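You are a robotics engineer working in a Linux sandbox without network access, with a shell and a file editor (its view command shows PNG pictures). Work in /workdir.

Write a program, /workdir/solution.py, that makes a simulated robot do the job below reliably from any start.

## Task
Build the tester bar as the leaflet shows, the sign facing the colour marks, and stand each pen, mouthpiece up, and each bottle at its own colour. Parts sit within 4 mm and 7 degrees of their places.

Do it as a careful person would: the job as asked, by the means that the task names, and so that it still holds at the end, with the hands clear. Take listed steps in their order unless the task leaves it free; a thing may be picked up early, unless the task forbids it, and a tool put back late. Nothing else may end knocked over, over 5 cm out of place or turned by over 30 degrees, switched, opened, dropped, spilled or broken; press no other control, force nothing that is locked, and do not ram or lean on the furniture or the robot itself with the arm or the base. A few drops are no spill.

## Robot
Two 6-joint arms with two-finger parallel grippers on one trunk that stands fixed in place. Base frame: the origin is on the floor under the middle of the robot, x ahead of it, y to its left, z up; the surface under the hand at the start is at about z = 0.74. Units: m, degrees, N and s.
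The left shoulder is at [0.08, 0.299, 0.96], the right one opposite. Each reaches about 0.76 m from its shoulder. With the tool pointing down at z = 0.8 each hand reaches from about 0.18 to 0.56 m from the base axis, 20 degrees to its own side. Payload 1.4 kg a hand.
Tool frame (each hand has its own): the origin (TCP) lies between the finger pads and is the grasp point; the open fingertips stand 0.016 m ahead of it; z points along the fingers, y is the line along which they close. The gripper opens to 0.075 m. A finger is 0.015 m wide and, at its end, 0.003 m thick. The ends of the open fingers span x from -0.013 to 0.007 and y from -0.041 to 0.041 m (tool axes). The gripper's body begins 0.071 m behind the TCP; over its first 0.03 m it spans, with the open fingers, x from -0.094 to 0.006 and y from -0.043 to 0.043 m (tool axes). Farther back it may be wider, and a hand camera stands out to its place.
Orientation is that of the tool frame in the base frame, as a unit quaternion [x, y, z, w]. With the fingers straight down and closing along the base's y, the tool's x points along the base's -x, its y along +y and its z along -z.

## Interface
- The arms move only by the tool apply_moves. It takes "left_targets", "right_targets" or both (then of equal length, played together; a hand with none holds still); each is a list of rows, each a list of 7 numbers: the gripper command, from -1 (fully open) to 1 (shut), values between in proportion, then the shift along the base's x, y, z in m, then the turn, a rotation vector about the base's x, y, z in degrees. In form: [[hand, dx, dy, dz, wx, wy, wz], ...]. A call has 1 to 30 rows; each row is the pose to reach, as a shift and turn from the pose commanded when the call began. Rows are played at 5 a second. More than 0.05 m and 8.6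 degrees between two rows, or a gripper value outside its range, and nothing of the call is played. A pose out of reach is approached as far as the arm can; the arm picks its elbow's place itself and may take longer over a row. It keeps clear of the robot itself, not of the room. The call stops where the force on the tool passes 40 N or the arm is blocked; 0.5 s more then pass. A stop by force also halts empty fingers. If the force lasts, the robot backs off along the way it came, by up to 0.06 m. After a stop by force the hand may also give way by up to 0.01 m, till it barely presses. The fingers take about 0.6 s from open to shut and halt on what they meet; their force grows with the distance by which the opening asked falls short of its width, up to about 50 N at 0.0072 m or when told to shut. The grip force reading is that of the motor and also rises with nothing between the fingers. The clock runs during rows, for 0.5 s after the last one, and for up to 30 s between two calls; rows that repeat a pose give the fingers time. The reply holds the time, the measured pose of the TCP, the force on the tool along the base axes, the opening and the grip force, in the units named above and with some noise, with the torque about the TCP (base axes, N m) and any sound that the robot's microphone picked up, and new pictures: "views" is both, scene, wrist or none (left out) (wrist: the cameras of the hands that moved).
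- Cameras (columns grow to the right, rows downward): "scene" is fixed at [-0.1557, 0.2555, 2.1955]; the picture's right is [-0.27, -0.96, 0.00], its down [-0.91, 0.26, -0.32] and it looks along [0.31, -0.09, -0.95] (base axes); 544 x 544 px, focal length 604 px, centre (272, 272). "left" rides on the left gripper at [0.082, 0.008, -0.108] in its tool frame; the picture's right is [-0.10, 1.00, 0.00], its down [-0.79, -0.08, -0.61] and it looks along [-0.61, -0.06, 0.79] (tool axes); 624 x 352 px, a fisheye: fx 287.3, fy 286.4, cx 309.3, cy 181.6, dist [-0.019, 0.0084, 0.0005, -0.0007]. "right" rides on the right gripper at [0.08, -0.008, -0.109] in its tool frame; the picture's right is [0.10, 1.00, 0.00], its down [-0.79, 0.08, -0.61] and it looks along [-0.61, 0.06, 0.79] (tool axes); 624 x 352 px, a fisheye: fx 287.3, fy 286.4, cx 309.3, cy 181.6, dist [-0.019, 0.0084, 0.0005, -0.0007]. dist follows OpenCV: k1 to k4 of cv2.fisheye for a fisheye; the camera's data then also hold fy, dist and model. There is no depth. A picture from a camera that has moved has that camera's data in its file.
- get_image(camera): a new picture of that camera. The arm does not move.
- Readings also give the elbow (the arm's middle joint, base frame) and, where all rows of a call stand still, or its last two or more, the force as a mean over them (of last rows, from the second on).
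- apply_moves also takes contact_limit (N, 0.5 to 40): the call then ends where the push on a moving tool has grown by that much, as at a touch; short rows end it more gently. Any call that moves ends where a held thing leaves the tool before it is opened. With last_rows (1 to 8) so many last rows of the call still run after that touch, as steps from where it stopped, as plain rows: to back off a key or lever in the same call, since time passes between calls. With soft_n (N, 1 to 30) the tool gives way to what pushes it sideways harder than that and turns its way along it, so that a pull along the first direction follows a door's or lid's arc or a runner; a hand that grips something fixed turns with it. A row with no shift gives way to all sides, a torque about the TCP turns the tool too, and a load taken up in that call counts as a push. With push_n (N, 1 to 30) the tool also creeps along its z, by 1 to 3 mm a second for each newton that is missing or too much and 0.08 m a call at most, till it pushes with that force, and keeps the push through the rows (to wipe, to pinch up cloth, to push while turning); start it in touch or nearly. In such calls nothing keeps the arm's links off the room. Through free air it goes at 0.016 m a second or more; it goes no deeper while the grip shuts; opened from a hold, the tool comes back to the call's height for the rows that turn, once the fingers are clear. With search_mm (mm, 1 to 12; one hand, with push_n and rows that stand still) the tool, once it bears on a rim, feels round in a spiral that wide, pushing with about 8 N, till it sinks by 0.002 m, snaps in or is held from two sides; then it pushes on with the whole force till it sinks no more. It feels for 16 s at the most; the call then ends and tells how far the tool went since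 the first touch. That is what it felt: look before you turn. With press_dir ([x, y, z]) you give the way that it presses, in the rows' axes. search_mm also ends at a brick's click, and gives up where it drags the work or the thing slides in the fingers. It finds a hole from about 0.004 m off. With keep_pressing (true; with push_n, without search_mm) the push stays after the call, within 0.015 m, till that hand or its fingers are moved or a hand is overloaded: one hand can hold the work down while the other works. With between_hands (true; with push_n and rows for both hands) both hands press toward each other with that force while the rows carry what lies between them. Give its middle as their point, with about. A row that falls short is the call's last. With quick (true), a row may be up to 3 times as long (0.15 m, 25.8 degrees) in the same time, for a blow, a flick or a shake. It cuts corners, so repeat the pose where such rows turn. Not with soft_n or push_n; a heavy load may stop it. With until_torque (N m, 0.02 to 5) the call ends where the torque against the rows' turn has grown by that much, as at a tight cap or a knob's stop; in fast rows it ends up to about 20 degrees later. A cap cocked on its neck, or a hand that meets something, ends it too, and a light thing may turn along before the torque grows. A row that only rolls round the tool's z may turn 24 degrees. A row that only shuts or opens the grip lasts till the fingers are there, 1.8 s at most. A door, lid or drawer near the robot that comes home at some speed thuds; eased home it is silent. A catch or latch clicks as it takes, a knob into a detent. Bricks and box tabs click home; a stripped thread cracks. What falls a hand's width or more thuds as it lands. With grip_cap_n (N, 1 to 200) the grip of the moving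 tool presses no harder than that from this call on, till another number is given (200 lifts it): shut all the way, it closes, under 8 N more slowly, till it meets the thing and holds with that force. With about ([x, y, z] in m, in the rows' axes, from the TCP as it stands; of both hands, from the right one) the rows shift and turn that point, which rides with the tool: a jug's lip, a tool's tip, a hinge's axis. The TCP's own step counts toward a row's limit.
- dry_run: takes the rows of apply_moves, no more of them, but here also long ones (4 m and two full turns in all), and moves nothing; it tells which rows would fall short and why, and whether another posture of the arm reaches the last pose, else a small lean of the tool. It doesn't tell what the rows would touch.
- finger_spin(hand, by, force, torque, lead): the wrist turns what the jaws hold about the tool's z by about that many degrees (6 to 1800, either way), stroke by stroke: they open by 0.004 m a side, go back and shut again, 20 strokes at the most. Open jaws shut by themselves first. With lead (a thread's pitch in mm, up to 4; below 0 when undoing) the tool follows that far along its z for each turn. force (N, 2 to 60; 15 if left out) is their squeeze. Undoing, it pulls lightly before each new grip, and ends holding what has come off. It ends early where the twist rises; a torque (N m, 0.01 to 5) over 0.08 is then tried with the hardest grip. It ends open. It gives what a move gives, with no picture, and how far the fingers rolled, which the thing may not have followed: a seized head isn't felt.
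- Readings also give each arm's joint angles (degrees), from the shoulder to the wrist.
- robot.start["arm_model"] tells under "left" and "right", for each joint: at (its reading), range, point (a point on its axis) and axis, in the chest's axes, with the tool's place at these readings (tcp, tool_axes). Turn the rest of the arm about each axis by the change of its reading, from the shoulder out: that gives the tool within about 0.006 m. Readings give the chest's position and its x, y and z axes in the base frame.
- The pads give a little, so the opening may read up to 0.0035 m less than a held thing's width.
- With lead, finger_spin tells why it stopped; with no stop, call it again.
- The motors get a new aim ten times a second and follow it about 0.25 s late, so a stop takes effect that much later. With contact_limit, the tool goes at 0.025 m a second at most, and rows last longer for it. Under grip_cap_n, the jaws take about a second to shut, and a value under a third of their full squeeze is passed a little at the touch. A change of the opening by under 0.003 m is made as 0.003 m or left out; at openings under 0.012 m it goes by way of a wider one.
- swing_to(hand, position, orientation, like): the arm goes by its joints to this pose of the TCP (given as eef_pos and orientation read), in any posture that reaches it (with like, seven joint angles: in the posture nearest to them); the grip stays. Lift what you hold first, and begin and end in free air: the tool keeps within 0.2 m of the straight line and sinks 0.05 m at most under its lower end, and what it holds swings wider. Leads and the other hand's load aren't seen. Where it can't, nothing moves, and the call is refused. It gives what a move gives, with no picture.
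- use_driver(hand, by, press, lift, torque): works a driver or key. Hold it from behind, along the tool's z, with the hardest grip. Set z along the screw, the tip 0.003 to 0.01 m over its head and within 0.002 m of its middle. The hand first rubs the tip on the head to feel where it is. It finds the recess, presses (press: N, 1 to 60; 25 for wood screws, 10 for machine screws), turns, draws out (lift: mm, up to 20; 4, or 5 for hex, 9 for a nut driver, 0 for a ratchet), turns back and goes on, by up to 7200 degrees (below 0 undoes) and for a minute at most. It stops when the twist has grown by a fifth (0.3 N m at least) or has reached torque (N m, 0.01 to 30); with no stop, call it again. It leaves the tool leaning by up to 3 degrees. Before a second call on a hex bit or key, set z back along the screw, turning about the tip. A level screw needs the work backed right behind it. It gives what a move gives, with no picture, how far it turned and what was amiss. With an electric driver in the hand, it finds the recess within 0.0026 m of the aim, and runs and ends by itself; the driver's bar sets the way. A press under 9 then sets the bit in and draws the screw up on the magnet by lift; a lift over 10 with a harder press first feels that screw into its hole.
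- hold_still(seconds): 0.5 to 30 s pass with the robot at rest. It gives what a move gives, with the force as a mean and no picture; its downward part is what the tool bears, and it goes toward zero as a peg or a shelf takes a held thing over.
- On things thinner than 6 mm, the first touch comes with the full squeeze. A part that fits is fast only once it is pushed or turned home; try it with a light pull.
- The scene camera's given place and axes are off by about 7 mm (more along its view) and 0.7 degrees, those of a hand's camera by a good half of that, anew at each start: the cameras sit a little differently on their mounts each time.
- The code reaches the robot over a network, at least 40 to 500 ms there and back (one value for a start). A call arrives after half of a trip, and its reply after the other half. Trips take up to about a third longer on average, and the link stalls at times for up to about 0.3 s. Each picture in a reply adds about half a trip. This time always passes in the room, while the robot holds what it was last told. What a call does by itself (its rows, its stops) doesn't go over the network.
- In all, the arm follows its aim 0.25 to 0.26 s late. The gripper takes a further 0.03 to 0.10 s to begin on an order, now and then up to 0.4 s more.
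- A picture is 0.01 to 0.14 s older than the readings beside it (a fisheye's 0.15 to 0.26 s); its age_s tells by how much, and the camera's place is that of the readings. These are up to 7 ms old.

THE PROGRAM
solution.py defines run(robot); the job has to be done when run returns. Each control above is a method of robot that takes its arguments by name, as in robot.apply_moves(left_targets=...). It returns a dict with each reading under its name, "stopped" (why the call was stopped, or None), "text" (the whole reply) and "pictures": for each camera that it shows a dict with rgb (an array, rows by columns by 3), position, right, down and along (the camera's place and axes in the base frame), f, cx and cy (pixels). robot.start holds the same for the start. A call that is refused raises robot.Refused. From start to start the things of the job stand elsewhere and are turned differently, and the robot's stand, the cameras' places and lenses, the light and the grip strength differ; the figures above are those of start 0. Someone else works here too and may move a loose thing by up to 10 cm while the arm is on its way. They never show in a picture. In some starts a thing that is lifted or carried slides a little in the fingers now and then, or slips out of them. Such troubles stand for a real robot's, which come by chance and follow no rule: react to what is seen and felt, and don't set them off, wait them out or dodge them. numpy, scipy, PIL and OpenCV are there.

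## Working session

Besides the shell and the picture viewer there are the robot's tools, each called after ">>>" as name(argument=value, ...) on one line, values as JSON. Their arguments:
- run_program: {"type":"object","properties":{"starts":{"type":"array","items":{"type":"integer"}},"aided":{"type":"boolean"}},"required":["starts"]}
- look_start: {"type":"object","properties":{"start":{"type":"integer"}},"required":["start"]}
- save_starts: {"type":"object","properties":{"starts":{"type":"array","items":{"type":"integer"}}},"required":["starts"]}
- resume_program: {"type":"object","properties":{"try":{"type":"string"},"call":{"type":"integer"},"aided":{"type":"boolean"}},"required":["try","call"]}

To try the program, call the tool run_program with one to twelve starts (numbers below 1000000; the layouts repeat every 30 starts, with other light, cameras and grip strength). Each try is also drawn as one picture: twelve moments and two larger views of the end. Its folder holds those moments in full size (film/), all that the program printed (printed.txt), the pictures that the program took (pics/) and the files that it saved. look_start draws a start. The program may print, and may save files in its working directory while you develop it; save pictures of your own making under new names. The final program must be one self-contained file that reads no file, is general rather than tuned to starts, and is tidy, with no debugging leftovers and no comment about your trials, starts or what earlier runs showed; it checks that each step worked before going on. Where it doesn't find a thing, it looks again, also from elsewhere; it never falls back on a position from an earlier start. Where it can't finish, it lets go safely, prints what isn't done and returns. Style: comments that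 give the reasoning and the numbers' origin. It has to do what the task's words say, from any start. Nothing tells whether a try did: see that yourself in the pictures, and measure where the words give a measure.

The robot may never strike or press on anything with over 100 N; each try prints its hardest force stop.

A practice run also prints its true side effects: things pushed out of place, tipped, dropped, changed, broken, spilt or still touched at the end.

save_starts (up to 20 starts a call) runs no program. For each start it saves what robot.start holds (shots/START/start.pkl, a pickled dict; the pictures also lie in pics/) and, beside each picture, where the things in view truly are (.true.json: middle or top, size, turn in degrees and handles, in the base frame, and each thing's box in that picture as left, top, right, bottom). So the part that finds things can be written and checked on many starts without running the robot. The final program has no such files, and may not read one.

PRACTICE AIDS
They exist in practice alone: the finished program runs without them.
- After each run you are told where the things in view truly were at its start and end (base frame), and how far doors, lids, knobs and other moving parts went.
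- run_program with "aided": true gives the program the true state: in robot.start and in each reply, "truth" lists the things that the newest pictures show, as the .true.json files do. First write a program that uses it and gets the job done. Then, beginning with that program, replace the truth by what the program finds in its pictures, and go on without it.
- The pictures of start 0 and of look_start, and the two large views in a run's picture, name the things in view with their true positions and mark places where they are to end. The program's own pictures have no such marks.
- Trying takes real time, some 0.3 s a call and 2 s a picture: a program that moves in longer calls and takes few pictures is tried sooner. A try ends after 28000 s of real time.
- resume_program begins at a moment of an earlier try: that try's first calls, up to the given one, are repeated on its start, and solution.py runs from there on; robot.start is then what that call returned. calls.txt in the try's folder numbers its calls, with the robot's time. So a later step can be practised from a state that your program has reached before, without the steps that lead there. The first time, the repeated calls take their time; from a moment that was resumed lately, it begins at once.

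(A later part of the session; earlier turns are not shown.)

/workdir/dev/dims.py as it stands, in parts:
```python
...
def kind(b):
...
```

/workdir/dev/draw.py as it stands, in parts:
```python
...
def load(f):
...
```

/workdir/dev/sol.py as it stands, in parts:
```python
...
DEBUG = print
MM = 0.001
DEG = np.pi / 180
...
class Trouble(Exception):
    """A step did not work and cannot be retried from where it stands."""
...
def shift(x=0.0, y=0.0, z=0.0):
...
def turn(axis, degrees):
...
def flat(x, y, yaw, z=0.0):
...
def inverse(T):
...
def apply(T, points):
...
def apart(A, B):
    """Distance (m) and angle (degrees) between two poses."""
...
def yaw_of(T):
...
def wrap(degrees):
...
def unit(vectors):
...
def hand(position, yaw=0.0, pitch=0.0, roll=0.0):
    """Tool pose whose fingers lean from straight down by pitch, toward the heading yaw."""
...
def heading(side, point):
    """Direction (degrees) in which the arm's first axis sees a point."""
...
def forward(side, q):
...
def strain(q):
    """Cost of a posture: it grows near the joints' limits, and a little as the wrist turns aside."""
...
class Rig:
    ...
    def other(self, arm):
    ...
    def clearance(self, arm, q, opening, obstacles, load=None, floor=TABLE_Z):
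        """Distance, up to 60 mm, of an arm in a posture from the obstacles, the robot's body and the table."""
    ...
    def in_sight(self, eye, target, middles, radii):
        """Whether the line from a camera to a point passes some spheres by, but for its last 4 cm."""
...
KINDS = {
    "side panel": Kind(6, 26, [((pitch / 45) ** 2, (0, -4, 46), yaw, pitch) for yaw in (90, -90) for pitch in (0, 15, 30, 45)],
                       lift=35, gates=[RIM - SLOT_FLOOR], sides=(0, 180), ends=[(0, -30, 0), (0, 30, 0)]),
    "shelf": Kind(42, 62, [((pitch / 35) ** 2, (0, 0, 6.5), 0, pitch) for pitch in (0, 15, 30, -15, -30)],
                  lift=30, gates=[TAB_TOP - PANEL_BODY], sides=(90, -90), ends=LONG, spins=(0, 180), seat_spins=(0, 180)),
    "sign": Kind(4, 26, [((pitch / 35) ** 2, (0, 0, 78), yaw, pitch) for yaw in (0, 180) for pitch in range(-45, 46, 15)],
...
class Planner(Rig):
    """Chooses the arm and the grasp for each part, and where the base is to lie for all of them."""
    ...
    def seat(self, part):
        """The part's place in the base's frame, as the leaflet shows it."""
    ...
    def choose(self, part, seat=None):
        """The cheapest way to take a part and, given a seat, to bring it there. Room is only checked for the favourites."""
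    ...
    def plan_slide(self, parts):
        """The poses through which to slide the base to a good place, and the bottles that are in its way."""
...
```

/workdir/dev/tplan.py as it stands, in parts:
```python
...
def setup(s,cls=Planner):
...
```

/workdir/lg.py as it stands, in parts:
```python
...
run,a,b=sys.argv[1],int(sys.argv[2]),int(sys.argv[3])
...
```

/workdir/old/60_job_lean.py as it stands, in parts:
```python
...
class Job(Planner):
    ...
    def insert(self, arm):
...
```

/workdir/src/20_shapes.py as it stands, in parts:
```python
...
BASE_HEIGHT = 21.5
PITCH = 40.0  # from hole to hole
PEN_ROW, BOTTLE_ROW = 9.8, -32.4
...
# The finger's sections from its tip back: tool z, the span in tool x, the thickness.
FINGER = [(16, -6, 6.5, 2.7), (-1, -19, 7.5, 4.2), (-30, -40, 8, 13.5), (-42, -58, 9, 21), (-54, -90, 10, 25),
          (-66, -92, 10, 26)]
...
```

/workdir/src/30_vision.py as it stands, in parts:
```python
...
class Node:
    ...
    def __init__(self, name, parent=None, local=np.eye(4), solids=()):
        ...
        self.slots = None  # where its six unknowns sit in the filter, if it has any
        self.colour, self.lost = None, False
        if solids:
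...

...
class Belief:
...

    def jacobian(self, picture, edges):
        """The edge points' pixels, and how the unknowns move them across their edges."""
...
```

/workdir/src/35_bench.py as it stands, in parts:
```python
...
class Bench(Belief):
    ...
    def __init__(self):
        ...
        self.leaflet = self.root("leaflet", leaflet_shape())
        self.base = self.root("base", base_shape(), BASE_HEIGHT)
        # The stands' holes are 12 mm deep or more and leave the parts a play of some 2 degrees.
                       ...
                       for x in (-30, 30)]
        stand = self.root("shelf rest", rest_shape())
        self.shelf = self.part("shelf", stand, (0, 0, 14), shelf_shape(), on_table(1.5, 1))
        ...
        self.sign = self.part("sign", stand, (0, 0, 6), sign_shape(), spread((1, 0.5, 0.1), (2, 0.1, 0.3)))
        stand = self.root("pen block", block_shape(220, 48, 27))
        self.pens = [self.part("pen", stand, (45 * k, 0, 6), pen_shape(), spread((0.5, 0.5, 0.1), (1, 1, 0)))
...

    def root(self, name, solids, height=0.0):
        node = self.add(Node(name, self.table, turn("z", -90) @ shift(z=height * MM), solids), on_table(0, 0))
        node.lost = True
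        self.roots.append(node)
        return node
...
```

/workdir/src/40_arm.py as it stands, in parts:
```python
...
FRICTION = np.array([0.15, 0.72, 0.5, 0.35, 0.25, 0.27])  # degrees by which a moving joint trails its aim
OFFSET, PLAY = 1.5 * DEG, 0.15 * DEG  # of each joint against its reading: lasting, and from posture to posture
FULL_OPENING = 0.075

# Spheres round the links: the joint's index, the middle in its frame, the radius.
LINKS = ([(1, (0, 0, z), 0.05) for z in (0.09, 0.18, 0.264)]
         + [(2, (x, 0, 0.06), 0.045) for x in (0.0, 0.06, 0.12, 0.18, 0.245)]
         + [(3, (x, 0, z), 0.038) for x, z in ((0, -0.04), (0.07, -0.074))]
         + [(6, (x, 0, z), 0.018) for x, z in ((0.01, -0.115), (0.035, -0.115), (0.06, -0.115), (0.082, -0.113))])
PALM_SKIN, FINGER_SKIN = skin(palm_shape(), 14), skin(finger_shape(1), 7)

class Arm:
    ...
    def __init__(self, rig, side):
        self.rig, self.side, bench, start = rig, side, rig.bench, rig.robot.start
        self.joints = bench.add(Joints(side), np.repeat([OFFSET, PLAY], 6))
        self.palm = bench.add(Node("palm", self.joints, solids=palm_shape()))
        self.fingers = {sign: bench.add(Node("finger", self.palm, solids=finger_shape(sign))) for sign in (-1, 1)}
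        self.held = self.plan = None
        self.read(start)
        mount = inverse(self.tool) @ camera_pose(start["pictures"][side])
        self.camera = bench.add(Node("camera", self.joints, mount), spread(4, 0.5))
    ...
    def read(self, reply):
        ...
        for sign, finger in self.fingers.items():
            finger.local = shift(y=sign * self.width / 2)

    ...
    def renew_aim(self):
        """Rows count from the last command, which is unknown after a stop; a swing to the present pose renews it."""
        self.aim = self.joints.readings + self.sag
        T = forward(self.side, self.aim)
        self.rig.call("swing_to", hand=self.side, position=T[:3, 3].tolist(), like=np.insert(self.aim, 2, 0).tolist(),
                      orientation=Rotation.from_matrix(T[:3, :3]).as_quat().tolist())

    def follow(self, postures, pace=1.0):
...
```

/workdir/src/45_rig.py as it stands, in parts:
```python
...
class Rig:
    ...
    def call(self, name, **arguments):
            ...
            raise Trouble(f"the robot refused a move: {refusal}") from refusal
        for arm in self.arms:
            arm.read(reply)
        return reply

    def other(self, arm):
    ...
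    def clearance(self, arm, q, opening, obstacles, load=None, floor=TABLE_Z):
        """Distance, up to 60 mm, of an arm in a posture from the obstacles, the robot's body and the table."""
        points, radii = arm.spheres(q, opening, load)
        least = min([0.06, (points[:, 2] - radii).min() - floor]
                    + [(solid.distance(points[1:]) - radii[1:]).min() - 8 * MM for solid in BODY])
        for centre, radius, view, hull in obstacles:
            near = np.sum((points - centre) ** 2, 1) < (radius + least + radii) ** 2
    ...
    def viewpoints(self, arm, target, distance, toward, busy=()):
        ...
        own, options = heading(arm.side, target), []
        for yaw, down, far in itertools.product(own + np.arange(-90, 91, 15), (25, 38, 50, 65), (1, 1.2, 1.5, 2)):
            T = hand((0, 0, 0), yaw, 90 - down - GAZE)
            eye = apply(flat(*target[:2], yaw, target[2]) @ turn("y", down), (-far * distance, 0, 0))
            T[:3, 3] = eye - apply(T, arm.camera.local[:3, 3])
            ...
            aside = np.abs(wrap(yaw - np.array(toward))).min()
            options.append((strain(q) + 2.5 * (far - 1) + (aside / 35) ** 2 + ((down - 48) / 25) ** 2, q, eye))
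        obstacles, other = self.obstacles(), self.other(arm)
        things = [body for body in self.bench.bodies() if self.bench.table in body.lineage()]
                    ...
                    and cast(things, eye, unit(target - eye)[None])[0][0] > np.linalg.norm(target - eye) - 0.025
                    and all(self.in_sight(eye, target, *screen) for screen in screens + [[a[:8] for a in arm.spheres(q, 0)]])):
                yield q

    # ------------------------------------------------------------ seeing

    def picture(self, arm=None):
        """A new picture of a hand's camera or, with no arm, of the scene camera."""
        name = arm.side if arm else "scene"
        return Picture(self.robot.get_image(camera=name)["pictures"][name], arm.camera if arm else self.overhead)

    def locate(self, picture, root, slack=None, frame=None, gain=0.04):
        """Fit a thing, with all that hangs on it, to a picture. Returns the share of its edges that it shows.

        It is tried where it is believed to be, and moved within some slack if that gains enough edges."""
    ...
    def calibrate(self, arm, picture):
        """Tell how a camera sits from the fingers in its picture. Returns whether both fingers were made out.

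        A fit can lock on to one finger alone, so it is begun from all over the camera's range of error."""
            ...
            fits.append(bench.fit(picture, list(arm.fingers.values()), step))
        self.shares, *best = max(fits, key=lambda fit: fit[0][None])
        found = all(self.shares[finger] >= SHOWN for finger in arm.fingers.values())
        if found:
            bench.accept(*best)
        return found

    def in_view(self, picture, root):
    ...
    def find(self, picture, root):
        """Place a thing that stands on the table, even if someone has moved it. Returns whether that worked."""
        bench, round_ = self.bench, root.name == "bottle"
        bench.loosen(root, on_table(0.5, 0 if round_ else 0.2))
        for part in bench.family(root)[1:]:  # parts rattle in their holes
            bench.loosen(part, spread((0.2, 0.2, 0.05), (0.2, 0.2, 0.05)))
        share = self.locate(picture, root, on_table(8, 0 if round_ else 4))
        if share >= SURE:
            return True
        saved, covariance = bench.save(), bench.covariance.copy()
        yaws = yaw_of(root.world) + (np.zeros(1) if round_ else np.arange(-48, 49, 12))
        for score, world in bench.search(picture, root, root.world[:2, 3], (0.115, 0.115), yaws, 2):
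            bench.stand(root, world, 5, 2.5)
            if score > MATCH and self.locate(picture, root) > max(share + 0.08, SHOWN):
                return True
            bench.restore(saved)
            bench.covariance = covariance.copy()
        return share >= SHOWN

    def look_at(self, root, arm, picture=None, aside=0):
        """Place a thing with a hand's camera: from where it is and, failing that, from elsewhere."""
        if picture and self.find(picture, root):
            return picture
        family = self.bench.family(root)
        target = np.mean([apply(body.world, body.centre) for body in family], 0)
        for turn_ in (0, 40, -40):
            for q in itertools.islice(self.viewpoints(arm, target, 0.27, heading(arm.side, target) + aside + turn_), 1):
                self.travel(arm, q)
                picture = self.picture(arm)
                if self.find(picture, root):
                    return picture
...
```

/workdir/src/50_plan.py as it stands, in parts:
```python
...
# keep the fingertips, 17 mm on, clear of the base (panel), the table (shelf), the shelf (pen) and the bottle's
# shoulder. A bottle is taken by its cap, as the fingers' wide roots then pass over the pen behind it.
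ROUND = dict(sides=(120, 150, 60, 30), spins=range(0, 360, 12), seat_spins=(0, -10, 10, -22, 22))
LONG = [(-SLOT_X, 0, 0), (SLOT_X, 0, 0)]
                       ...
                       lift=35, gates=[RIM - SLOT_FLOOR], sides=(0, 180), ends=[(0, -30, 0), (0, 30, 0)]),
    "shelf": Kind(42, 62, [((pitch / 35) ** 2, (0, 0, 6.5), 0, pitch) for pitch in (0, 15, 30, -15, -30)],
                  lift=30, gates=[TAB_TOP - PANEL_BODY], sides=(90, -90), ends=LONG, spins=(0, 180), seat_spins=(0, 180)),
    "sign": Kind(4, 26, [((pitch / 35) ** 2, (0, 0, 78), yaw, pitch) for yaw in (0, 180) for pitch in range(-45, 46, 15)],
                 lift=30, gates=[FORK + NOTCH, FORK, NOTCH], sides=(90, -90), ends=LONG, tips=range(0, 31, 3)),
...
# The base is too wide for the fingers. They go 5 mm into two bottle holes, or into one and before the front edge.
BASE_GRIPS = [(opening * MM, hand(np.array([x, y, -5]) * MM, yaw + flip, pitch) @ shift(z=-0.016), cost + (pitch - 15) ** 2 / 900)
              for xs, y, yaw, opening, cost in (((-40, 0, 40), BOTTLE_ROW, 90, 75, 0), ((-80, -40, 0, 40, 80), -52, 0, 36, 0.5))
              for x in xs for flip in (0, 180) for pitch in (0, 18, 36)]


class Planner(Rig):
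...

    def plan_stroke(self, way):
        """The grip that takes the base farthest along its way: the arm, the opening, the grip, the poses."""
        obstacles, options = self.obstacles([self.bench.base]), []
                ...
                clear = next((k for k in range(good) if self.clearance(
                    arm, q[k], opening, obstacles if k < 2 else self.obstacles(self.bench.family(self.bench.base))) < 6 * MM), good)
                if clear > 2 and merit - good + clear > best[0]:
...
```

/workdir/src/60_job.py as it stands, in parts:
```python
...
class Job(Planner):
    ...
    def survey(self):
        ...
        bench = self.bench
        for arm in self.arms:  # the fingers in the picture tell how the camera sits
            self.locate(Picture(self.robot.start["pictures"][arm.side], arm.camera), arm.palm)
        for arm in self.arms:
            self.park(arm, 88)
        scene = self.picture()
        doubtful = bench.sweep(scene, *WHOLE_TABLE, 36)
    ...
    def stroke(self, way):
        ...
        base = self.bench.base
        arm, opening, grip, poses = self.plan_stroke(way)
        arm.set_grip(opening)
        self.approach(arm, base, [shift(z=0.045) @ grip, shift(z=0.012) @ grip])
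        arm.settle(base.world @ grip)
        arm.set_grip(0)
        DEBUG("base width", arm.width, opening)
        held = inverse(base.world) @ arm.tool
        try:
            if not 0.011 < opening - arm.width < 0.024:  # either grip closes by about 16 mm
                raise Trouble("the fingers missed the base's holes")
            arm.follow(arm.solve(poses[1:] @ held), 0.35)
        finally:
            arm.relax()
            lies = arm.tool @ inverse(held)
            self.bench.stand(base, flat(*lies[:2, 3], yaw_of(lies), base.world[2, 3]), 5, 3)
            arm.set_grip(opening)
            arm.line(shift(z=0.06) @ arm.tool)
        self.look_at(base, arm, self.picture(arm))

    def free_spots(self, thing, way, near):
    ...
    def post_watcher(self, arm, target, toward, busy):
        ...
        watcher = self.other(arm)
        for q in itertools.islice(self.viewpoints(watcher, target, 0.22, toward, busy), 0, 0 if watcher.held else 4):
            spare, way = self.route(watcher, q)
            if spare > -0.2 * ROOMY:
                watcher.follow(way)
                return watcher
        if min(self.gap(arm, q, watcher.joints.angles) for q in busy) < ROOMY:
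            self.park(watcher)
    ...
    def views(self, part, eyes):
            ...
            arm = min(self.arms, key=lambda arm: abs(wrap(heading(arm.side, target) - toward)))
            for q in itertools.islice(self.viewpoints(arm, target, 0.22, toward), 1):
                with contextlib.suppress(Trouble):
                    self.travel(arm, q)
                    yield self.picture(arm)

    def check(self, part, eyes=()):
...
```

```bash
cd /workdir; cp -r src old/src_018; python3 - <<'E'
import re
def sub(f,a,b,n=1):
    s=open(f).read(); assert s.count(a)>=1,(f,a); assert n!=1 or s.count(a)==1,(f,a,s.count(a)); open(f,'w').write(s.replace(a,b))
A,R,P,J,S,V,B='src/40_arm.py','src/45_rig.py','src/50_plan.py','src/60_job.py','src/20_shapes.py','src/30_vision.py','src/35_bench.py'
# priors, fingers
sub(A,'''OFFSET, PLAY = 1.5 * DEG, 0.15 * DEG  # of each joint against its reading: lasting, and from posture to posture
''','''# By how much the cameras find the joints off their readings: lastingly, and from posture to posture.
OFFSET, PLAY = np.array([2, 0.8, 0.8, 2.5, 1.5, 2.5]) * DEG, 0.15 * DEG
''')
sub(A,'np.repeat([OFFSET, PLAY], 6)','np.r_[OFFSET, [PLAY] * 6]')
sub(A,'finger.local = shift(y=sign * self.width / 2)','finger.local = shift(y=sign * (self.width + MM) / 2)  # the gap is 1 mm wider than it reads')
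sub(S,'(-1, -19, 7.5, 4.2)','(-1, -19, 7.5, 3.6)')
sub(A,'''LINKS = ([(1, (0, 0, z), 0.05) for z in (0.09, 0.18, 0.264)]
''','''LINKS = ([(1, (0, 0, z), radius) for z, radius in ((0, 0.06), (0.09, 0.05), (0.18, 0.05), (0.264, 0.05))]
''')
sub(A,'''PALM_SKIN, FINGER''','''ELBOW, WRIST = 4, 9  # how many of the spheres come before these
PALM_SKIN, FINGER''')
sub(A,'self.held = self.plan = None\n','self.held = self.plan = None\n        self.calibrated = False\n')
sub(A,'''        self.aim = self.joints.readings + self.sag
        T = forward(self.side, self.aim)
        self.rig.call("swing_to", hand=self.side, position=T[:3, 3].tolist(), like=np.insert(self.aim, 2, 0).tolist(),
                      orientation=Rotation.from_matrix(T[:3, :3]).as_quat().tolist())
''','''        self.aim = self.joints.readings  # near enough, should the swing be refused
        aim = self.aim + self.sag
        T = forward(self.side, aim)
        with contextlib.suppress(Trouble):
            self.rig.call("swing_to", hand=self.side, position=T[:3, 3].tolist(), like=np.insert(aim, 2, 0).tolist(),
                          orientation=Rotation.from_matrix(T[:3, :3]).as_quat().tolist())
            self.aim = aim
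''')
sub(R,'''from the obstacles, the robot's body and the table."""
        points, radii = arm.spheres(q, opening, load)
        least = min([0.06, (points[:, 2] - radii).min() - floor]
                    + [(solid.distance(points[1:]) - radii[1:]).min() - 8 * MM for solid in BODY])
''','''from the obstacles, the robot's body, itself and the table."""
        points, radii = arm.spheres(q, opening, load)
        least = min([0.06, (points[:, 2] - radii).min() - floor,
                     (cdist(points[:ELBOW], points[WRIST:]) - radii[:ELBOW, None] - radii[WRIST:]).min() - 5 * MM]
                    + [(solid.distance(points[2:]) - radii[2:]).min() - 8 * MM for solid in BODY])
''')
sub(R,'[[a[:8] for a in arm.spheres(q, 0)]]','[[a[:WRIST] for a in arm.spheres(q, 0)]]')
sub(R,'''        for yaw, down, far in itertools.product(own + np.arange(-90, 91, 15), (25, 38, 50, 65), (1, 1.2, 1.5, 2)):
            T = hand((0, 0, 0), yaw, 90 - down - GAZE)
''','''        for yaw, down, far, gaze in itertools.product(own + np.arange(-90, 91, 15), (15, 25, 38, 50, 65),
                                                      (1, 1.2, 1.5, 2, 2.6), (GAZE, GAZE - 10)):
            T = hand((0, 0, 0), yaw, 90 - down - gaze)
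''')
sub(R,'''            options.append((strain(q) + 2.5 * (far - 1) + (aside / 35) ** 2 + ((down - 48) / 25) ** 2, q, eye))
''','''            cost = 2.5 * (far - 1) + (aside / 35) ** 2 + ((down - 48) / 25) ** 2 + (gaze != GAZE)
            options.append((strain(q) + cost, q, eye))
''')
# calibration
sub(R,'''        """Tell how a camera sits from the fingers in its picture. Returns whether both fingers were made out.
''','''        """Tell how a camera sits from the fingers in its picture, if both can be made out there.
''')
sub(R,'''        self.shares, *best = max(fits, key=lambda fit: fit[0][None])
        found = all(self.shares[finger] >= SHOWN for finger in arm.fingers.values())
        if found:
            bench.accept(*best)
        return found
''','''        shares, *best = max(fits, key=lambda fit: fit[0][None])
        arm.calibrated = all(shares[finger] >= SURE for finger in arm.fingers.values())
        DEBUG("calibrate", arm.side, [round(shares[finger], 2) for finger in arm.fingers.values()], (best[0][arm.camera.slots] / spread(1, 1)).round(1))
        if arm.calibrated:
            bench.accept(*best)
''')
sub(J,'''        for arm in self.arms:  # the fingers in the picture tell how the camera sits
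            self.locate(Picture(self.robot.start["pictures"][arm.side], arm.camera), arm.palm)
        for arm in self.arms:
            self.park(arm, 88)
''','''        for arm in self.arms:
            self.calibrate(arm, Picture(self.robot.start["pictures"][arm.side], arm.camera))
            self.park(arm, 88)
''')
sub(R,'''        name = arm.side if arm else "scene"
        return Picture(self.robot.get_image(camera=name)["pictures"][name], arm.camera if arm else self.overhead)
''','''        name = arm.side if arm else "scene"
        picture = Picture(self.robot.get_image(camera=name)["pictures"][name], arm.camera if arm else self.overhead)
        if arm and not arm.calibrated and not arm.held:
            self.calibrate(arm, picture)
        return picture
''')
# find with aliases
sub(R,'''        bench, round_ = self.bench, root.name == "bottle"
        bench.loosen(root, on_table(0.5, 0 if round_ else 0.2))
        for part in bench.family(root)[1:]:  # parts rattle in their holes
            bench.loosen(part, spread((0.2, 0.2, 0.05), (0.2, 0.2, 0.05)))
        share = self.locate(picture, root, on_table(8, 0 if round_ else 4))
        if share >= SURE:
            return True
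        saved, covariance = bench.save(), bench.covariance.copy()
        yaws = yaw_of(root.world) + (np.zeros(1) if round_ else np.arange(-48, 49, 12))
        for score, world in bench.search(picture, root, root.world[:2, 3], (0.115, 0.115), yaws, 2):
            bench.stand(root, world, 5, 2.5)
            if score > MATCH and self.locate(picture, root) > max(share + 0.08, SHOWN):
                return True
            bench.restore(saved)
            bench.covariance = covariance.copy()
        return share >= SHOWN
''','''        bench, round_ = self.bench, root.name == "bottle"
        bench.loosen(root, on_table(0.5, 0 if round_ else 0.2))
        for part in bench.family(root)[1:]:  # parts rattle in their holes
            bench.loosen(part, spread((0.2, 0.2, 0.05), (0.2, 0.2, 0.05)))
        before = bench.snapshot()
        share = self.locate(picture, root, on_table(8, 0 if round_ else 4))
        best, shares = bench.snapshot(), self.shares

        def weigh(places):
            nonlocal best, share, shares
            for world in places:
                bench.recall(before)
                bench.stand(root, world, 5, 2.5)
                if self.locate(picture, root) > max(share + 0.08, SHOWN):
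                    DEBUG("   moved?", label(root), round(share, 2), round(self.shares[None], 2), apart(world, inverse(root.local) @ root.world @ best[0][root]))
                    best, share, shares = bench.snapshot(), self.shares[None], self.shares
            bench.recall(best)

        if share < SURE:
            yaws = yaw_of(root.world) + (np.zeros(1) if round_ else np.arange(-48, 49, 12))
            found = bench.search(picture, root, root.world[:2, 3], (0.115, 0.115), yaws, 2)
            weigh([world for score, world in found if score > MATCH])
        if share < 0.88 and root.pitch:  # a row of holes or pens also fits fairly well when it is one place off
            weigh([root.world @ shift(x=k * root.pitch) for k in (-1, 1)])
        self.shares = shares
        return share >= SHOWN
''')
sub(R,'apart(world, inverse(root.local) @ root.world @ best[0][root]))','apart(world, root.parent.world @ best[0][root]))')
sub(V,'''    def jacobian(self, picture, edges):''','''    def snapshot(self):
        return self.save(), self.covariance.copy()

    def recall(self, snapshot):
        self.restore(snapshot[0])
        self.covariance = snapshot[1].copy()

    def jacobian(self, picture, edges):''')
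sub(V,'self.colour, self.lost = None, False','self.colour, self.lost, self.pitch = None, False, 0.0')
sub(B,'''    def root(self, name, solids, height=0.0):''','''    def root(self, name, solids, pitch=0.0, height=0.0):''')
sub(B,'        node.lost = True\n','        node.lost, node.pitch = True, pitch * MM\n')
sub(B,'base_shape(), BASE_HEIGHT)','base_shape(), PITCH, BASE_HEIGHT)')
sub(B,'rest_shape())','rest_shape(), PITCH)')
sub(B,'block_shape(220, 48, 27))','block_shape(220, 48, 27), 45)')
sub(R,'''            for q in itertools.islice(self.viewpoints(arm, target, 0.27, heading(arm.side, target) + aside + turn_), 1):
                self.travel(arm, q)
                picture = self.picture(arm)
''','''            if self.face(arm, target, 0.27, heading(arm.side, target) + aside + turn_):
                picture = self.picture(arm)
''')
sub(R,'''    # ------------------------------------------------------------ seeing
''','''    def face(self, arm, target, distance, toward):
        """Bring a hand's camera to one of the best viewpoints. Returns whether that worked."""
        for q in itertools.islice(self.viewpoints(arm, target, distance, toward), 4):
            with contextlib.suppress(Trouble):
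                self.travel(arm, q)
                return True
        return False

    # ------------------------------------------------------------ seeing
''')
sub(J,'''            for q in itertools.islice(self.viewpoints(arm, target, 0.22, toward), 1):
                with contextlib.suppress(Trouble):
                    self.travel(arm, q)
                    yield self.picture(arm)
''','''            if self.face(arm, target, 0.22, toward):
                yield self.picture(arm)
''')
sub(J,'''busy), 0, 0 if watcher.held else 4):
            spare, way = self.route(watcher, q)
            if spare > -0.2 * ROOMY:
                watcher.follow(way)
                return watcher
''','''busy), 0, 0 if watcher.held else 6):
            spare, way = self.route(watcher, q)
            if spare > -0.2 * ROOMY:
                with contextlib.suppress(Trouble):
                    watcher.follow(way)
                    return watcher
''')
# grasps
sub(P,'for pitch in (0, 15, 30, -15, -30)]','for pitch in (0, 15, 30, -12, -24)]')
sub(P,'for pitch in range(-45, 46, 15)]','for pitch in (-22, -11, 0, 15, 30, 38)]')
sub(P,'''as the fingers' wide roots then pass over the pen behind it.
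''','''as the fingers' wide roots then pass over the pen behind it. Pitched
# farther along the shelf or the sign, the gripper's body or the camera would come down on it.
''')
sub(P,'''BASE_GRIPS = [(opening * MM, hand(np.array([x, y, -5]) * MM, yaw + flip, pitch) @ shift(z=-0.016), cost + (pitch - 15) ** 2 / 900)
              for xs, y, yaw, opening, cost in (((-40, 0, 40), BOTTLE_ROW, 90, 75, 0), ((-80, -40, 0, 40, 80), -52, 0, 36, 0.5))
              for x in xs for flip in (0, 180) for pitch in (0, 18, 36)]
''','''# Each grip is the opening before and the width after shutting, the tool's pose, and a cost.
BASE_GRIPS = [(np.array(widths) * MM, hand(np.array([x, y, -5]) * MM, yaw + flip, pitch) @ shift(z=-0.016), cost + (pitch - 15) ** 2 / 900)
              for xs, y, yaw, widths, cost in (((-40, 0, 40), BOTTLE_ROW, 90, (75, 60), 0),
                                               ((-80, -40, 0, 40, 80), -52, 0, (36, 18), 0.5))
              for x in xs for flip in (0, 180) for pitch in (0, 18, 36)]
''')
s=open(P).read(); i=s.index('    def plan_stroke'); t=s[i:].replace('the arm, the opening, the grip','the arm, the widths, the grip').replace('q[k], opening,','q[k], widths[0],').replace('opening','widths'); open(P,'w').write(s[:i]+t)
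sub(J,'''        arm, opening, grip, poses = self.plan_stroke(way)
        arm.set_grip(opening)
        self.approach(arm, base, [shift(z=0.045) @ grip, shift(z=0.012) @ grip])
        arm.settle(base.world @ grip)
        arm.set_grip(0)
        DEBUG("base width", arm.width, opening)
        held = inverse(base.world) @ arm.tool
        try:
            if not 0.011 < opening - arm.width < 0.024:  # either grip closes by about 16 mm
                raise Trouble("the fingers missed the base's holes")
            arm.follow(arm.solve(poses[1:] @ held), 0.35)
        finally:
            arm.relax()
            lies = arm.tool @ inverse(held)
            self.bench.stand(base, flat(*lies[:2, 3], yaw_of(lies), base.world[2, 3]), 5, 3)
            arm.set_grip(opening)
            arm.line(shift(z=0.06) @ arm.tool)
        self.look_at(base, arm, self.picture(arm))
''','''        arm, (opening, width), grip, poses = self.plan_stroke(way)
        arm.set_grip(opening)
        self.approach(arm, base, [shift(z=0.045) @ grip, shift(z=0.012) @ grip])
        held = None
        try:
            arm.settle(base.world @ grip, tolerance=MM)
            DEBUG("base depth", arm.tool[2, 3] - (base.world @ grip)[2, 3])
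            if arm.tool[2, 3] - (base.world @ grip)[2, 3] > 3.5 * MM:
                raise Trouble("the fingers missed the base's holes")
            arm.set_grip(width - 8 * MM)  # gives the full squeeze, yet fingers that have missed reach no other hole
            DEBUG("base width", arm.width, width)
            if abs(arm.width - width) > 4 * MM:
                raise Trouble("the fingers missed the base's holes")
            held = inverse(base.world) @ arm.tool
            arm.follow(arm.solve(poses[1:] @ held), 0.35)
        finally:
            arm.relax()
            if held is not None:
                lies = arm.tool @ inverse(held)
                self.bench.stand(base, flat(*lies[:2, 3], yaw_of(lies), base.world[2, 3]), 5, 3)
            arm.set_grip((opening + width) / 2 + 4 * MM)
            arm.line(shift(z=0.06) @ arm.tool)
        self.look_at(base, arm, self.picture(arm))
''')
sub(J,'arm.set_grip((opening + width) / 2 + 4 * MM)','arm.set_grip(opening)')
E
python3 build.py; cat dev/tplan.py dev/tfing.py
```

```text
import sys; sys.path.insert(0,'/workdir/dev')
from draw import *
import pickle,time
LF={**pickle.load(open('dev/leaflets0.pkl','rb')),**pickle.load(open('dev/leaflets15.pkl','rb'))}
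LF[6]=flat(.66,.1,-93,.74); LF[10]=flat(.62,.2,-90,.74); LF[16]=flat(.611,.358,-99,.74)
def setup(s,cls=Planner):
    class R: start=pickle.load(open(f'shots/{s}/start.pkl','rb'))
    P=cls(R); B=P.bench; set_truth(B,s); B.stand(B.leaflet,LF[s],5,2)
    for p,c in zip(B.pens,['green','red','blue','brown','yellow']): p.paint(c)
    if yaw_of(B.pens[0].parent.world)>0: print('flip')
    B.measure_table(Picture(R.start['pictures']['scene'],P.overhead)); return P,B
def plot(P,way,s):
    B=P.bench; im=np.full((330,480,3),255,'u1'); px=lambda p:np.c_[(.75-p[:,1])*400,(.9-p[:,0])*400].astype(int)
    g=np.stack(np.meshgrid(.75-np.arange(480)/400,.9-np.arange(330)/400)[::-1],-1); im[B.over_table(g)>0]=(215,235,215)
    for r in B.roots: cv2.polylines(im,[px(P.outline(r))],True,(0,0,0))
    c=np.array([[-.13,-.06,0],[.13,-.06,0],[.13,.06,0],[-.13,.06,0]])
    for W in way[1::2]: cv2.polylines(im,[px(apply(W,c))],True,(200,170,170))
    cv2.polylines(im,[px(apply(way[-1],c))],True,(0,0,255),2); cv2.putText(im,str(s),(3,20),0,.7,(0,0,255),2); return im
if __name__=='__main__':
  ims=[]
  for s in map(int,sys.argv[1:]):
    P,B=setup(s); t=time.time(); parts=[*B.panels,B.shelf,B.sign,*B.pens,*B.bottles]
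    try:
        way,block=P.plan_slide(parts); im=plot(P,way,s); g=way[-1]; n=[]; w=way; t=time.time()-t
        for b in block: b.lost=True
        while len(w)>1:
            B.stand(B.base,w[0],1,1); arm,op,grip,ww=P.plan_stroke(w); n.append(arm.side[0]+str(len(ww)-1)); w=w[len(ww)-1:]
        print(s,'%.0fs'%t,g[:2,3].round(2),round(yaw_of(g)),'steps',len(way),'block',len(block),n,'cost %.1f'%P.rehearse(parts,g,block),flush=True)
    except Trouble as e: print(s,e,flush=True); im=plot(P,[B.base.world],s)
    ims.append(im)
  cv2.imwrite('v/p%s.png'%sys.argv[1],tile(ims,4))
import sys; sys.path.insert(0,'/workdir/dev')
from draw import *
import pickle,sol
sol.DEBUG=lambda *a,**k:0
ims=[]; D=[]
for s in map(int,sys.argv[1:]):
    class R: start=pickle.load(open(f'shots/{s}/start.pkl','rb'))
    P=Planner(R); out=str(s)
    for arm in P.arms:
        m=arm.camera.local; p=Picture(R.start['pictures'][arm.side],arm.camera)
        P.calibrate(arm,p) if hasattr(P,'calibrate') else P.locate(p,arm.palm)
        d=inverse(m)@arm.camera.local
        D.append([*d[:3,3]/MM,*[P.shares[f] for f in arm.fingers.values()]])
        out+=' | %s %s %s w%.4f'%([round(float(P.shares[f]),2) for f in arm.fingers.values()],(d[:3,3]/MM).round(1),(rotation_vector(d)/DEG).round(1),arm.width)
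        if s in(17,23) and arm.side=='left': ims.append(overlay(P.bench,p,3)[:620,450:1500])
    if min(D[-1][3:]+D[-2][3:])<.6: print(out)
if ims: cv2.imwrite('v/a.png',tile(ims,2))
D=np.array(D); print(D[::2].mean(0).round(2),D[1::2].mean(0).round(2),D.std(0).round(2))
```

```bash
cd /workdir; cat > dev/tfing.py <<'E'
import sys; sys.path.insert(0,'/workdir/dev')
from draw import *
import pickle,sol
D=[]
sol.DEBUG=lambda *a,**k: D.append([*a[2],*a[3]])
for s in map(int,sys.argv[1:]):
    class R: start=pickle.load(open(f'shots/{s}/start.pkl','rb'))
    P=Planner(R)
    for arm in P.arms: P.calibrate(arm,Picture(R.start['pictures'][arm.side],arm.camera))
D=np.array(D); print(D[::2].mean(0).round(2),D[1::2].mean(0).round(2),D.std(0).round(2)); print(np.sort(D[::2,:2].min(1)),np.sort(D[1::2,:2].min(1)))
E
cat > dev/twatch.py <<'E'
import sys; sys.path.insert(0,'/workdir/dev')
from tplan import *
for s in map(int,sys.argv[1:]):
    P,B=setup(s,Job); parts=P.parts
    try: way,block=P.plan_slide(parts)
    except Trouble as e: print(s,e); continue
    for b in block: b.lost=True
    B.stand(B.base,way[-1],1,1); out=f'{s} {way[-1][:2,3].round(2)} {yaw_of(way[-1]):.0f} n{len(way)} b{len(block)} '
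    for part in parts:
        if part in block: continue
        plan=P.choose(part,B.base.world@P.seat(part)); kind=KINDS[part.name]; arm=plan.arm; w=P.other(arm)
        planned=B.base.world@P.seat(part)@turn('z',kind.puts[plan.put]); busy=arm.solve(planned@kind.put_poses[plan.grasp,0])
        arm.held=part; arm.grip=0; par,loc=part.parent,part.local; part.parent=arm.joints; part.local=inverse(kind.grasps[plan.grasp])
        target=planned[:3,3]+(0,0,kind.gates[0]+.01)
        q=next(P.viewpoints(w,target,.22,yaw_of(B.base.world)+kind.sides,busy),None)
        out+=f"{part.name[:2]}{arm.side[0]}{plan.cost:.0f}"+('--NONE ' if q is None else '@%.0f '%(100*np.linalg.norm((forward(w.side,q)@w.camera.local)[:3,3]-target)))
        arm.held=None; arm.grip=.075; part.parent=B.base; part.local=P.seat(part)
    print(out,flush=True)
E
export OMP_NUM_THREADS=1; (timeout 550 python3 dev/tfing.py $(seq 0 29) > /tmp/f.txt; timeout 400 python3 dev/twatch.py $(seq 20 29) > /tmp/w2.txt 2>&1 ) & timeout 570 python3 dev/twatch.py $(seq 0 19) > /tmp/w1.txt 2>&1; wait; cat /tmp/f.txt /tmp/w1.txt /tmp/w2.txt
```

```text
[ 0.89  0.81 -0.21 -1.37  0.8  -0.1   0.05  0.01] [ 0.71  0.92  0.71 -0.74  0.09 -0.13  0.04  0.03] [0.15 0.07 2.   2.01 4.14 0.14 0.12 0.25]
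[0.67 0.68 0.7  0.74 0.74 0.75 0.75 0.75 0.75 0.75 0.76 0.76 0.76 0.78
 0.79 0.8  0.8  0.83 0.83 0.84 0.84 0.85 0.86 0.86 0.88 0.88 0.88 0.88
 0.89 0.91] [0.23 0.36 0.46 0.46 0.49 0.56 0.69 0.7  0.7  0.71 0.72 0.73 0.73 0.74
 0.76 0.77 0.77 0.78 0.78 0.79 0.8  0.8  0.8  0.81 0.82 0.83 0.83 0.85
 0.86 0.88]
0 [0.4 0.3] -89 n24 b0 sil0--NONE sil0@33 shl0@33 sil1@44 pel0@33 pel0@33 pel1@33 pel1@44 pel1@33 bol2@33 bol2--NONE bol2--NONE bol2--NONE bol2--NONE 
1 [0.3 0.1] -25 n10 b0 sil0@33 sil0@33 shl0--NONE sil2@26 per1--NONE per0--NONE per1--NONE per1--NONE per1@44 bor2@33 bor2@44 bor1@44 bor2@44 bor2--NONE 
2 [0.4 0.2] -117 n10 b0 sil0@33 sil0@33 shl0@33 sil6@44 pel1--NONE pel1--NONE pel2@33 pel2@33 pel3--NONE bol3@26 bol1@33 bol2--NONE bol2--NONE bol2--NONE 
3 [0.4 0.1] -39 n21 b0 sil0@44 sil0@44 shl0--NONE sil0@26 per0--NONE per0@33 per1@33 per1@33 per1--NONE bor2@33 bor2@33 bor1--NONE bor2@44 bor3--NONE 
4 [0.3 0.1] -37 n21 b0 sil0@33 sil0@44 shl0--NONE sil0@33 per0--NONE per0--NONE per1@33 per1--NONE per1--NONE bor2@44 bor3@44 bor1@44 bor2@44 bor3--NONE 
5 [0.4 0.2] -29 n12 b0 sil0@33 sil0@33 shl0--NONE sil4@33 pel1@44 per1--NONE per1--NONE per1--NONE per1--NONE bor1@33 bor1--NONE bor1--NONE bor1--NONE bor2--NONE 
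6 [0.4 0.2] -101 n12 b0 sil0@26 sil0@33 shl0@33 sil1@44 pel0@33 pel0@33 pel1@33 pel1@57 pel1@33 bol2@33 bol2@44 bol1--NONE bol1--NONE bol2--NONE 
7 [0.4 0.2] -108 n3 b0 sil0@33 sil0@33 shl0@33 sil1@44 pel0--NONE pel0--NONE pel1@33 pel2--NONE pel2--NONE bol5@33 bol2@33 bol2--NONE bol2--NONE bol2--NONE 
8 [0.4 0.1] -35 n6 b0 sil0@33 sil0@44 shl0@33 sil1@26 per1--NONE per1@33 per1@33 per1@33 per1--NONE bor2@33 bor2--NONE bor1--NONE bor4--NONE bor1--NONE 
9 [0.3 0.1] -22 n13 b0 sil0@33 sil0@44 shl0--NONE sil1@26 per1--NONE per1--NONE per2--NONE per2--NONE per1--NONE bor2@33 bor2--NONE bor1--NONE bor2@44 bor3--NONE 
10 [0.4 0.2] -98 n16 b0 sil0--NONE sil0@33 shl0@33 sil1@33 pel0@33 pel0@33 pel1@33 pel1@57 pel2@33 bol2@33 bol2@44 bol2--NONE bol1--NONE bol2--NONE 
11 [0.4 0.2] -40 n8 b0 sil0@33 sil0@44 shl2--NONE sil1@26 pel1@44 per1--NONE per1@44 per1@26 per1--NONE bor1@44 bol3@44 bor1@44 bor2--NONE bor1--NONE 
12 [0.4 0.1] -42 n9 b0 sil0@33 sil0@33 shl0@33 sil3@26 per0--NONE per0@33 per1@33 per1@33 per1--NONE bor1--NONE bor1--NONE bor1--NONE bor1--NONE bor1@44 
13 [0.3 0.2] -23 n13 b0 sil1@33 sil0@44 shl0--NONE sil4@33 per0--NONE per0--NONE per1--NONE per2--NONE per1--NONE bor2--NONE bor2--NONE bor1--NONE bor1--NONE bor2--NONE 
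14 [0.4 0.1] -36 n19 b0 sil0@33 sil0@44 shl0--NONE sil1@33 per0--NONE per0--NONE per1@33 per1@33 per1--NONE bor1@33 bor2--NONE bor1--NONE bor1--NONE bor2--NONE 
15 [0.4 0.1] -40 n18 b0 sil0@33 sil0@44 shl0@33 sil2@26 per0--NONE per0@33 per1@33 per1@33 per1--NONE bor1@44 bor2@44 bor1--NONE bor2--NONE bor1--NONE 
16 [0.3 0.2] -27 n7 b1 sil0@33 sil0@44 shl0--NONE sil1@33 per0--NONE per0--NONE per1--NONE per2--NONE per1--NONE bor1--NONE bor2--NONE bor1--NONE bor2--NONE 
17 [0.4 0.1] -30 n19 b0 sil0@33 sil0@44 shl0@33 sil2@33 per0--NONE per0--NONE per1@44 per1--NONE per1--NONE bor2@44 bor1@44 bor2@44 bor2@44 bor2--NONE 
18 [0.4 0.1] -40 n16 b0 sil0@33 sil0@44 shl0--NONE sil1@26 per0--NONE per0@33 per1@33 per1@33 per1--NONE bor2--NONE bor3--NONE bor2--NONE bor2--NONE bor2--NONE 
19 [0.3 0.1] -27 n6 b1 sil1@33 sil0@44 shl3--NONE sil1@33 per0--NONE per0--NONE per1--NONE per2--NONE per1--NONE bor1--NONE bor1--NONE bor3--NONE bor2--NONE 
20 [0.4 0.2] -32 n18 b0 sil0@33 sil0@44 shl0--NONE sil2@26 per1--NONE per1--NONE per1@33 per1@33 per1--NONE bor1@33 bor1@44 bor1--NONE bor1--NONE bor1--NONE 
21 [0.4 0.2] -23 n16 b0 sil0@33 sil0@44 shl0--NONE sil6@26 per2--NONE per2--NONE per2@33 per2@33 per1--NONE bor2@33 bor2--NONE bor1--NONE bor1@44 bor1--NONE 
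22 [0.4 0.1] -29 n24 b0 sil0@33 sil0@44 shl0--NONE sil1@26 per0--NONE per0--NONE per1@44 per1@33 per1--NONE bor2@33 bor2@33 bor1--NONE bor1@33 bor2--NONE 
23 [0.4 0.1] -33 n7 b0 sil0@33 sil0@44 shl0--NONE sil1@26 per0--NONE per0@33 per1@33 per1--NONE per1--NONE bor2@33 bor2@33 bor1--NONE bor1@44 bor2--NONE 
24 [0.4 0.2] -23 n7 b0 sil0@33 sil0@33 shl0--NONE sil2@33 per1--NONE per0--NONE per1--NONE per1--NONE per1--NONE bor2@33 bor2--NONE bor1--NONE bor1--NONE bor1--NONE 
25 [0.4 0.1] -39 n7 b0 sil0@33 sil0@33 shl0--NONE sil1@33 per0--NONE per0--NONE per1@33 per1@33 per1--NONE bor1--NONE bor1--NONE bor1--NONE bor1--NONE bor2--NONE 
26 [0.4 0.1] -35 n14 b0 sil0@33 sil0@44 shl0--NONE sil1@33 per0--NONE per0--NONE per1@33 per1@33 per1--NONE bor1@33 bor2@33 bor1--NONE bor2@44 bor2--NONE 
27 [0.4 0.1] -35 n21 b0 sil0@44 sil0@44 shl0--NONE sil5@26 per0--NONE per0@33 per1@44 per1@33 per1--NONE bor1@44 bor1@44 bor1@44 bor1--NONE bor1--NONE 
28 [0.4 0.1] -32 n14 b0 sil0@33 sil0@44 shl0--NONE sil0@33 per1--NONE per0--NONE per1@44 per1@33 per1--NONE bor2@33 bol9@44 bor1--NONE bor1@33 bor2--NONE 
29 [0.3 0.1] -30 n9 b0 sil0@33 sil0@44 shl0--NONE sil0@33 per0--NONE per0--NONE per1@44 per1--NONE per1--NONE bor2@33 bor1@33 bor1--NONE bor2--NONE bor2--NONE 
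```

```bash
cd /workdir; for s in 14 15 16 17 18 19 20 22 23 24 25; do python3 lg.py 018.$s 0 2000 | awk -v s=$s '/^plan/ {p=$2 substr($3,1,2); f=1} /obs base/ && f {printf "%s%s ", substr(p,1,2) substr(p,length(p)-1), ($2 ~ /^#/ ? "" : "-NONE"); f=0} END {print s}'; done
cat > /tmp/t.py <<'E'
import sys; sys.path.insert(0,'/workdir/dev')
from tplan import *
P,B=setup(13,Job); parts=P.parts; self=P
way,block=P.plan_slide(parts); B.stand(B.base,way[-1],1,1); print(way[-1][:2,3])
for p in parts[:4]: p.parent=B.base; p.local=P.seat(p)
for part in (parts[4],parts[9]):
    plan=P.choose(part,B.base.world@P.seat(part)); kind=KINDS[part.name]; a0=plan.arm; arm=P.other(a0)
    planned=B.base.world@P.seat(part)@turn('z',kind.puts[plan.put]); busy=a0.solve(planned@kind.put_poses[plan.grasp,0])
    a0.held=part; a0.grip=0; part.parent=a0.joints; part.local=inverse(kind.grasps[plan.grasp])
    target=planned[:3,3]+(0,0,kind.gates[0]+.01); distance=.22; toward=yaw_of(B.base.world)+kind.sides
    own, options = heading(arm.side, target), []; print(target,own,toward)
    for yaw, down, far in itertools.product(own + np.arange(-90, 91, 15), (15,25, 38, 50, 65), (1, 1.2, 1.5, 2,2.6)):
        T = hand((0, 0, 0), yaw, 90 - down - GAZE)
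        eye = apply(flat(*target[:2], yaw, target[2]) @ turn("y", down), (-far * distance, 0, 0))
        T[:3, 3] = eye - apply(T, arm.camera.local[:3, 3])
        q = arm.solve(T)
        aside = np.abs(wrap(yaw - np.array(toward))).min()
        options.append((strain(q) + 2.5 * (far - 1) + (aside / 35) ** 2 + ((down - 48) / 25) ** 2, q, eye,yaw,down,far))
    obstacles, other = self.obstacles(), self.other(arm)
    things = [body for body in self.bench.bodies() if self.bench.table in body.lineage()]
    screens = [other.spheres(posture, other.width) for posture in busy[1:3]]
    for cost, q, eye,*o in sorted(options, key=lambda option: option[0])[:32]:
        pts,r=arm.spheres(q,.075)
        if cost<np.inf: print(round(cost,1),np.round(o,1),'self %.3f'%(cdist(pts[:ELBOW], pts[WRIST:]) - r[:ELBOW, None] - r[WRIST:]).min(),round(self.clearance(arm, q, arm.grip, obstacles, arm.load),3),round(min(self.gap(arm, q, posture) for posture in busy),3),round(cast(things, eye, unit(target - eye)[None])[0][0]-np.linalg.norm(target - eye),3),[int(self.in_sight(eye, target, *screen)) for screen in screens + [[a[:9] for a in arm.spheres(q, 0)]]])
    a0.held=None; part.parent=B.base; part.local=P.seat(part)
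E
OMP_NUM_THREADS=1 python3 /tmp/t.py
```

```text
sipa sipa sh0.-NONE si1. grpe 14
sipa sipa sh0.-NONE si1. grpe repe blpe brpe yepe blbo rebo yebo grbo brbo 15
sipa sipa sh0.-NONE si2. grpe 16
sipa sipa sipa sh0.-NONE si1. grpe 17
sipa sipa sh0.-NONE si0. grpe repe blpe brpe 18
sipa sipa sh0. sh0. sh0. sh0. sh0. sh0. sh0. sh0. sh0. sh0. sh0. sh0. 19
sipa sipa sh0.-NONE si2. grpe repe blpe brpe 20
sipa sipa sipa sipa sh0.-NONE si1. grpe 22
sipa sipa sipa sh0.-NONE si0. grpe 23
sipa sipa sh0.-NONE si4. grpe repe blpe brpe 24
sipa sipa 25
[0.3 0.2]
[0.3 0.2 0.8] -25.417055611737354 [ 97. 127.  37.   7.]
0.1 [ 4.6 50.   1. ] self 0.062 0.016 -0.073 0.013 [1, 0, 1]
0.2 [34.6 50.   1. ] self 0.096 0.029 -0.076 0.013 [1, 1, 1]
0.3 [19.6 50.   1. ] self 0.090 0.024 -0.068 0.013 [1, 0, 1]
0.3 [-10.4  50.    1. ] self 0.033 0.009 -0.078 0.013 [1, 0, 1]
0.3 [ 4.6 38.   1. ] self 0.045 0.022 -0.09 0.016 [1, 0, 1]
0.4 [49.6 50.   1. ] self 0.109 0.035 -0.081 0.013 [1, 1, 1]
0.5 [-10.4  38.    1. ] self 0.003 -0.002 -0.075 0.016 [1, 0, 1]
0.5 [ 4.6 65.   1. ] self 0.092 0.012 -0.08 0.011 [0, 0, 1]
0.5 [34.6 65.   1. ] self 0.115 0.018 -0.078 0.011 [0, 0, 1]
0.6 [34.6 38.   1. ] self 0.087 0.031 -0.091 0.016 [1, 1, 1]
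0.6 [19.6 38.   1. ] self 0.071 0.029 -0.1 0.016 [1, 1, 1]
0.6 [ 4.6 50.   1.2] self 0.065 0.039 -0.08 0.013 [1, 0, 1]
0.6 [19.6 65.   1. ] self 0.115 0.012 -0.079 0.011 [0, 0, 1]
0.7 [49.6 65.   1. ] self 0.115 0.025 -0.077 0.011 [1, 0, 1]
0.7 [-10.4  65.    1. ] self 0.075 0.012 -0.081 0.011 [0, 0, 1]
0.7 [34.6 50.   1.2] self 0.093 0.045 -0.071 0.013 [1, 1, 1]
0.8 [49.6 38.   1. ] self 0.109 0.033 -0.101 0.016 [1, 1, 1]
0.8 [-10.4  50.    1.2] self 0.032 0.027 -0.076 0.013 [1, 0, 1]
0.8 [19.6 50.   1.2] self 0.079 0.042 -0.084 0.013 [1, 0, 1]
0.9 [-25.4  50.    1. ] self 0.018 0.005 -0.08 0.013 [1, 0, 1]
0.9 [ 4.6 38.   1.2] self 0.041 0.026 -0.064 0.016 [1, 0, 1]
0.9 [49.6 50.   1.2] self 0.114 0.048 -0.078 0.013 [1, 1, 1]
1.0 [64.6 50.   1. ] self 0.119 0.042 -0.081 0.013 [0, 0, 1]
1.0 [-10.4  38.    1.2] self -0.007 -0.012 -0.047 0.016 [1, 0, 0]
1.0 [ 4.6 65.   1.2] self 0.087 0.052 -0.084 0.011 [0, 0, 1]
1.0 [-25.4  38.    1. ] self -0.022 -0.027 -0.073 0.016 [1, 0, 0]
1.1 [34.6 65.   1.2] self 0.113 0.052 -0.083 0.011 [0, 0, 1]
1.1 [34.6 38.   1.2] self 0.085 0.026 -0.102 0.016 [1, 1, 1]
1.1 [19.6 38.   1.2] self 0.056 0.006 -0.086 0.016 [1, 1, 1]
1.1 [19.6 65.   1.2] self 0.114 0.052 -0.083 0.011 [0, 0, 1]
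1.2 [-10.4  65.    1.2] self 0.066 0.052 -0.084 0.011 [0, 0, 1]
1.2 [49.6 65.   1.2] self 0.119 0.052 -0.082 0.011 [1, 0, 1]
[0.4 0.1 0.8] -31.08064363755621 [ 97. 127.  37.   7.]
0.1 [-1.1 50.   1. ] self 0.170 0.026 -0.085 0.014 [0, 0, 1]
0.2 [13.9 50.   1. ] self 0.186 0.026 -0.073 0.014 [1, 0, 1]
0.2 [28.9 50.   1. ] self 0.186 0.029 -0.064 0.014 [1, 1, 1]
0.3 [43.9 50.   1. ] self 0.183 0.03 -0.072 0.014 [1, 1, 1]
0.3 [-1.1 38.   1. ] self 0.154 0.017 -0.09 0.018 [1, 1, 1]
0.4 [13.9 38.   1. ] self 0.176 0.023 -0.109 0.018 [1, 1, 1]
0.5 [-16.1  50.    1. ] self 0.146 0.024 -0.097 0.014 [0, 0, 1]
0.5 [-1.1 65.   1. ] self 0.166 0.014 -0.087 0.012 [0, 0, 1]
0.5 [13.9 65.   1. ] self 0.180 0.014 -0.087 0.012 [0, 0, 1]
0.6 [28.9 38.   1. ] self 0.182 0.032 -0.083 0.018 [1, 1, 1]
0.6 [28.9 65.   1. ] self 0.180 0.014 -0.086 0.012 [0, 0, 1]
0.6 [-1.1 50.   1.2] self 0.152 0.045 -0.074 0.014 [0, 0, 1]
0.6 [43.9 65.   1. ] self 0.180 0.017 -0.083 0.012 [1, 0, 1]
0.6 [43.9 38.   1. ] self 0.183 0.033 -0.098 0.018 [1, 1, 1]
0.6 [-16.1  38.    1. ] self 0.123 0.017 -0.065 0.018 [1, 0, 1]
0.7 [13.9 50.   1.2] self 0.182 0.053 -0.081 0.014 [1, 0, 1]
0.7 [58.9 50.   1. ] self 0.179 0.039 -0.081 0.014 [0, 0, 1]
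0.8 [28.9 50.   1.2] self 0.182 0.056 -0.072 0.014 [1, 1, 1]
0.8 [43.9 50.   1.2] self 0.178 0.06 -0.082 0.014 [1, 1, 1]
0.9 [-1.1 38.   1.2] self 0.131 0.016 -0.07 0.018 [1, 1, 1]
0.9 [-16.1  65.    1. ] self 0.151 0.019 -0.086 0.012 [0, 0, 1]
1.0 [-16.1  50.    1.2] self 0.121 0.037 -0.072 0.014 [0, 0, 1]
1.0 [13.9 38.   1.2] self 0.171 0.016 -0.083 0.018 [1, 1, 1]
1.0 [-1.1 65.   1.2] self 0.150 0.038 -0.057 0.012 [0, 0, 1]
1.0 [58.9 65.   1. ] self 0.180 0.02 -0.08 0.012 [0, 0, 1]
1.1 [13.9 65.   1.2] self 0.174 0.039 -0.058 0.012 [0, 0, 1]
1.1 [28.9 38.   1.2] self 0.180 0.016 -0.081 0.018 [1, 1, 1]
1.1 [28.9 65.   1.2] self 0.176 0.044 -0.06 0.012 [0, 0, 1]
1.1 [43.9 65.   1.2] self 0.175 0.047 -0.074 0.012 [1, 0, 1]
1.1 [-16.1  38.    1.2] self 0.089 0.016 -0.044 0.018 [1, 0, 1]
1.2 [43.9 38.   1.2] self 0.178 0.047 -0.099 0.018 [1, 1, 1]
1.2 [58.9 38.   1. ] self 0.176 0.034 -0.103 0.018 [0, 0, 1]
```

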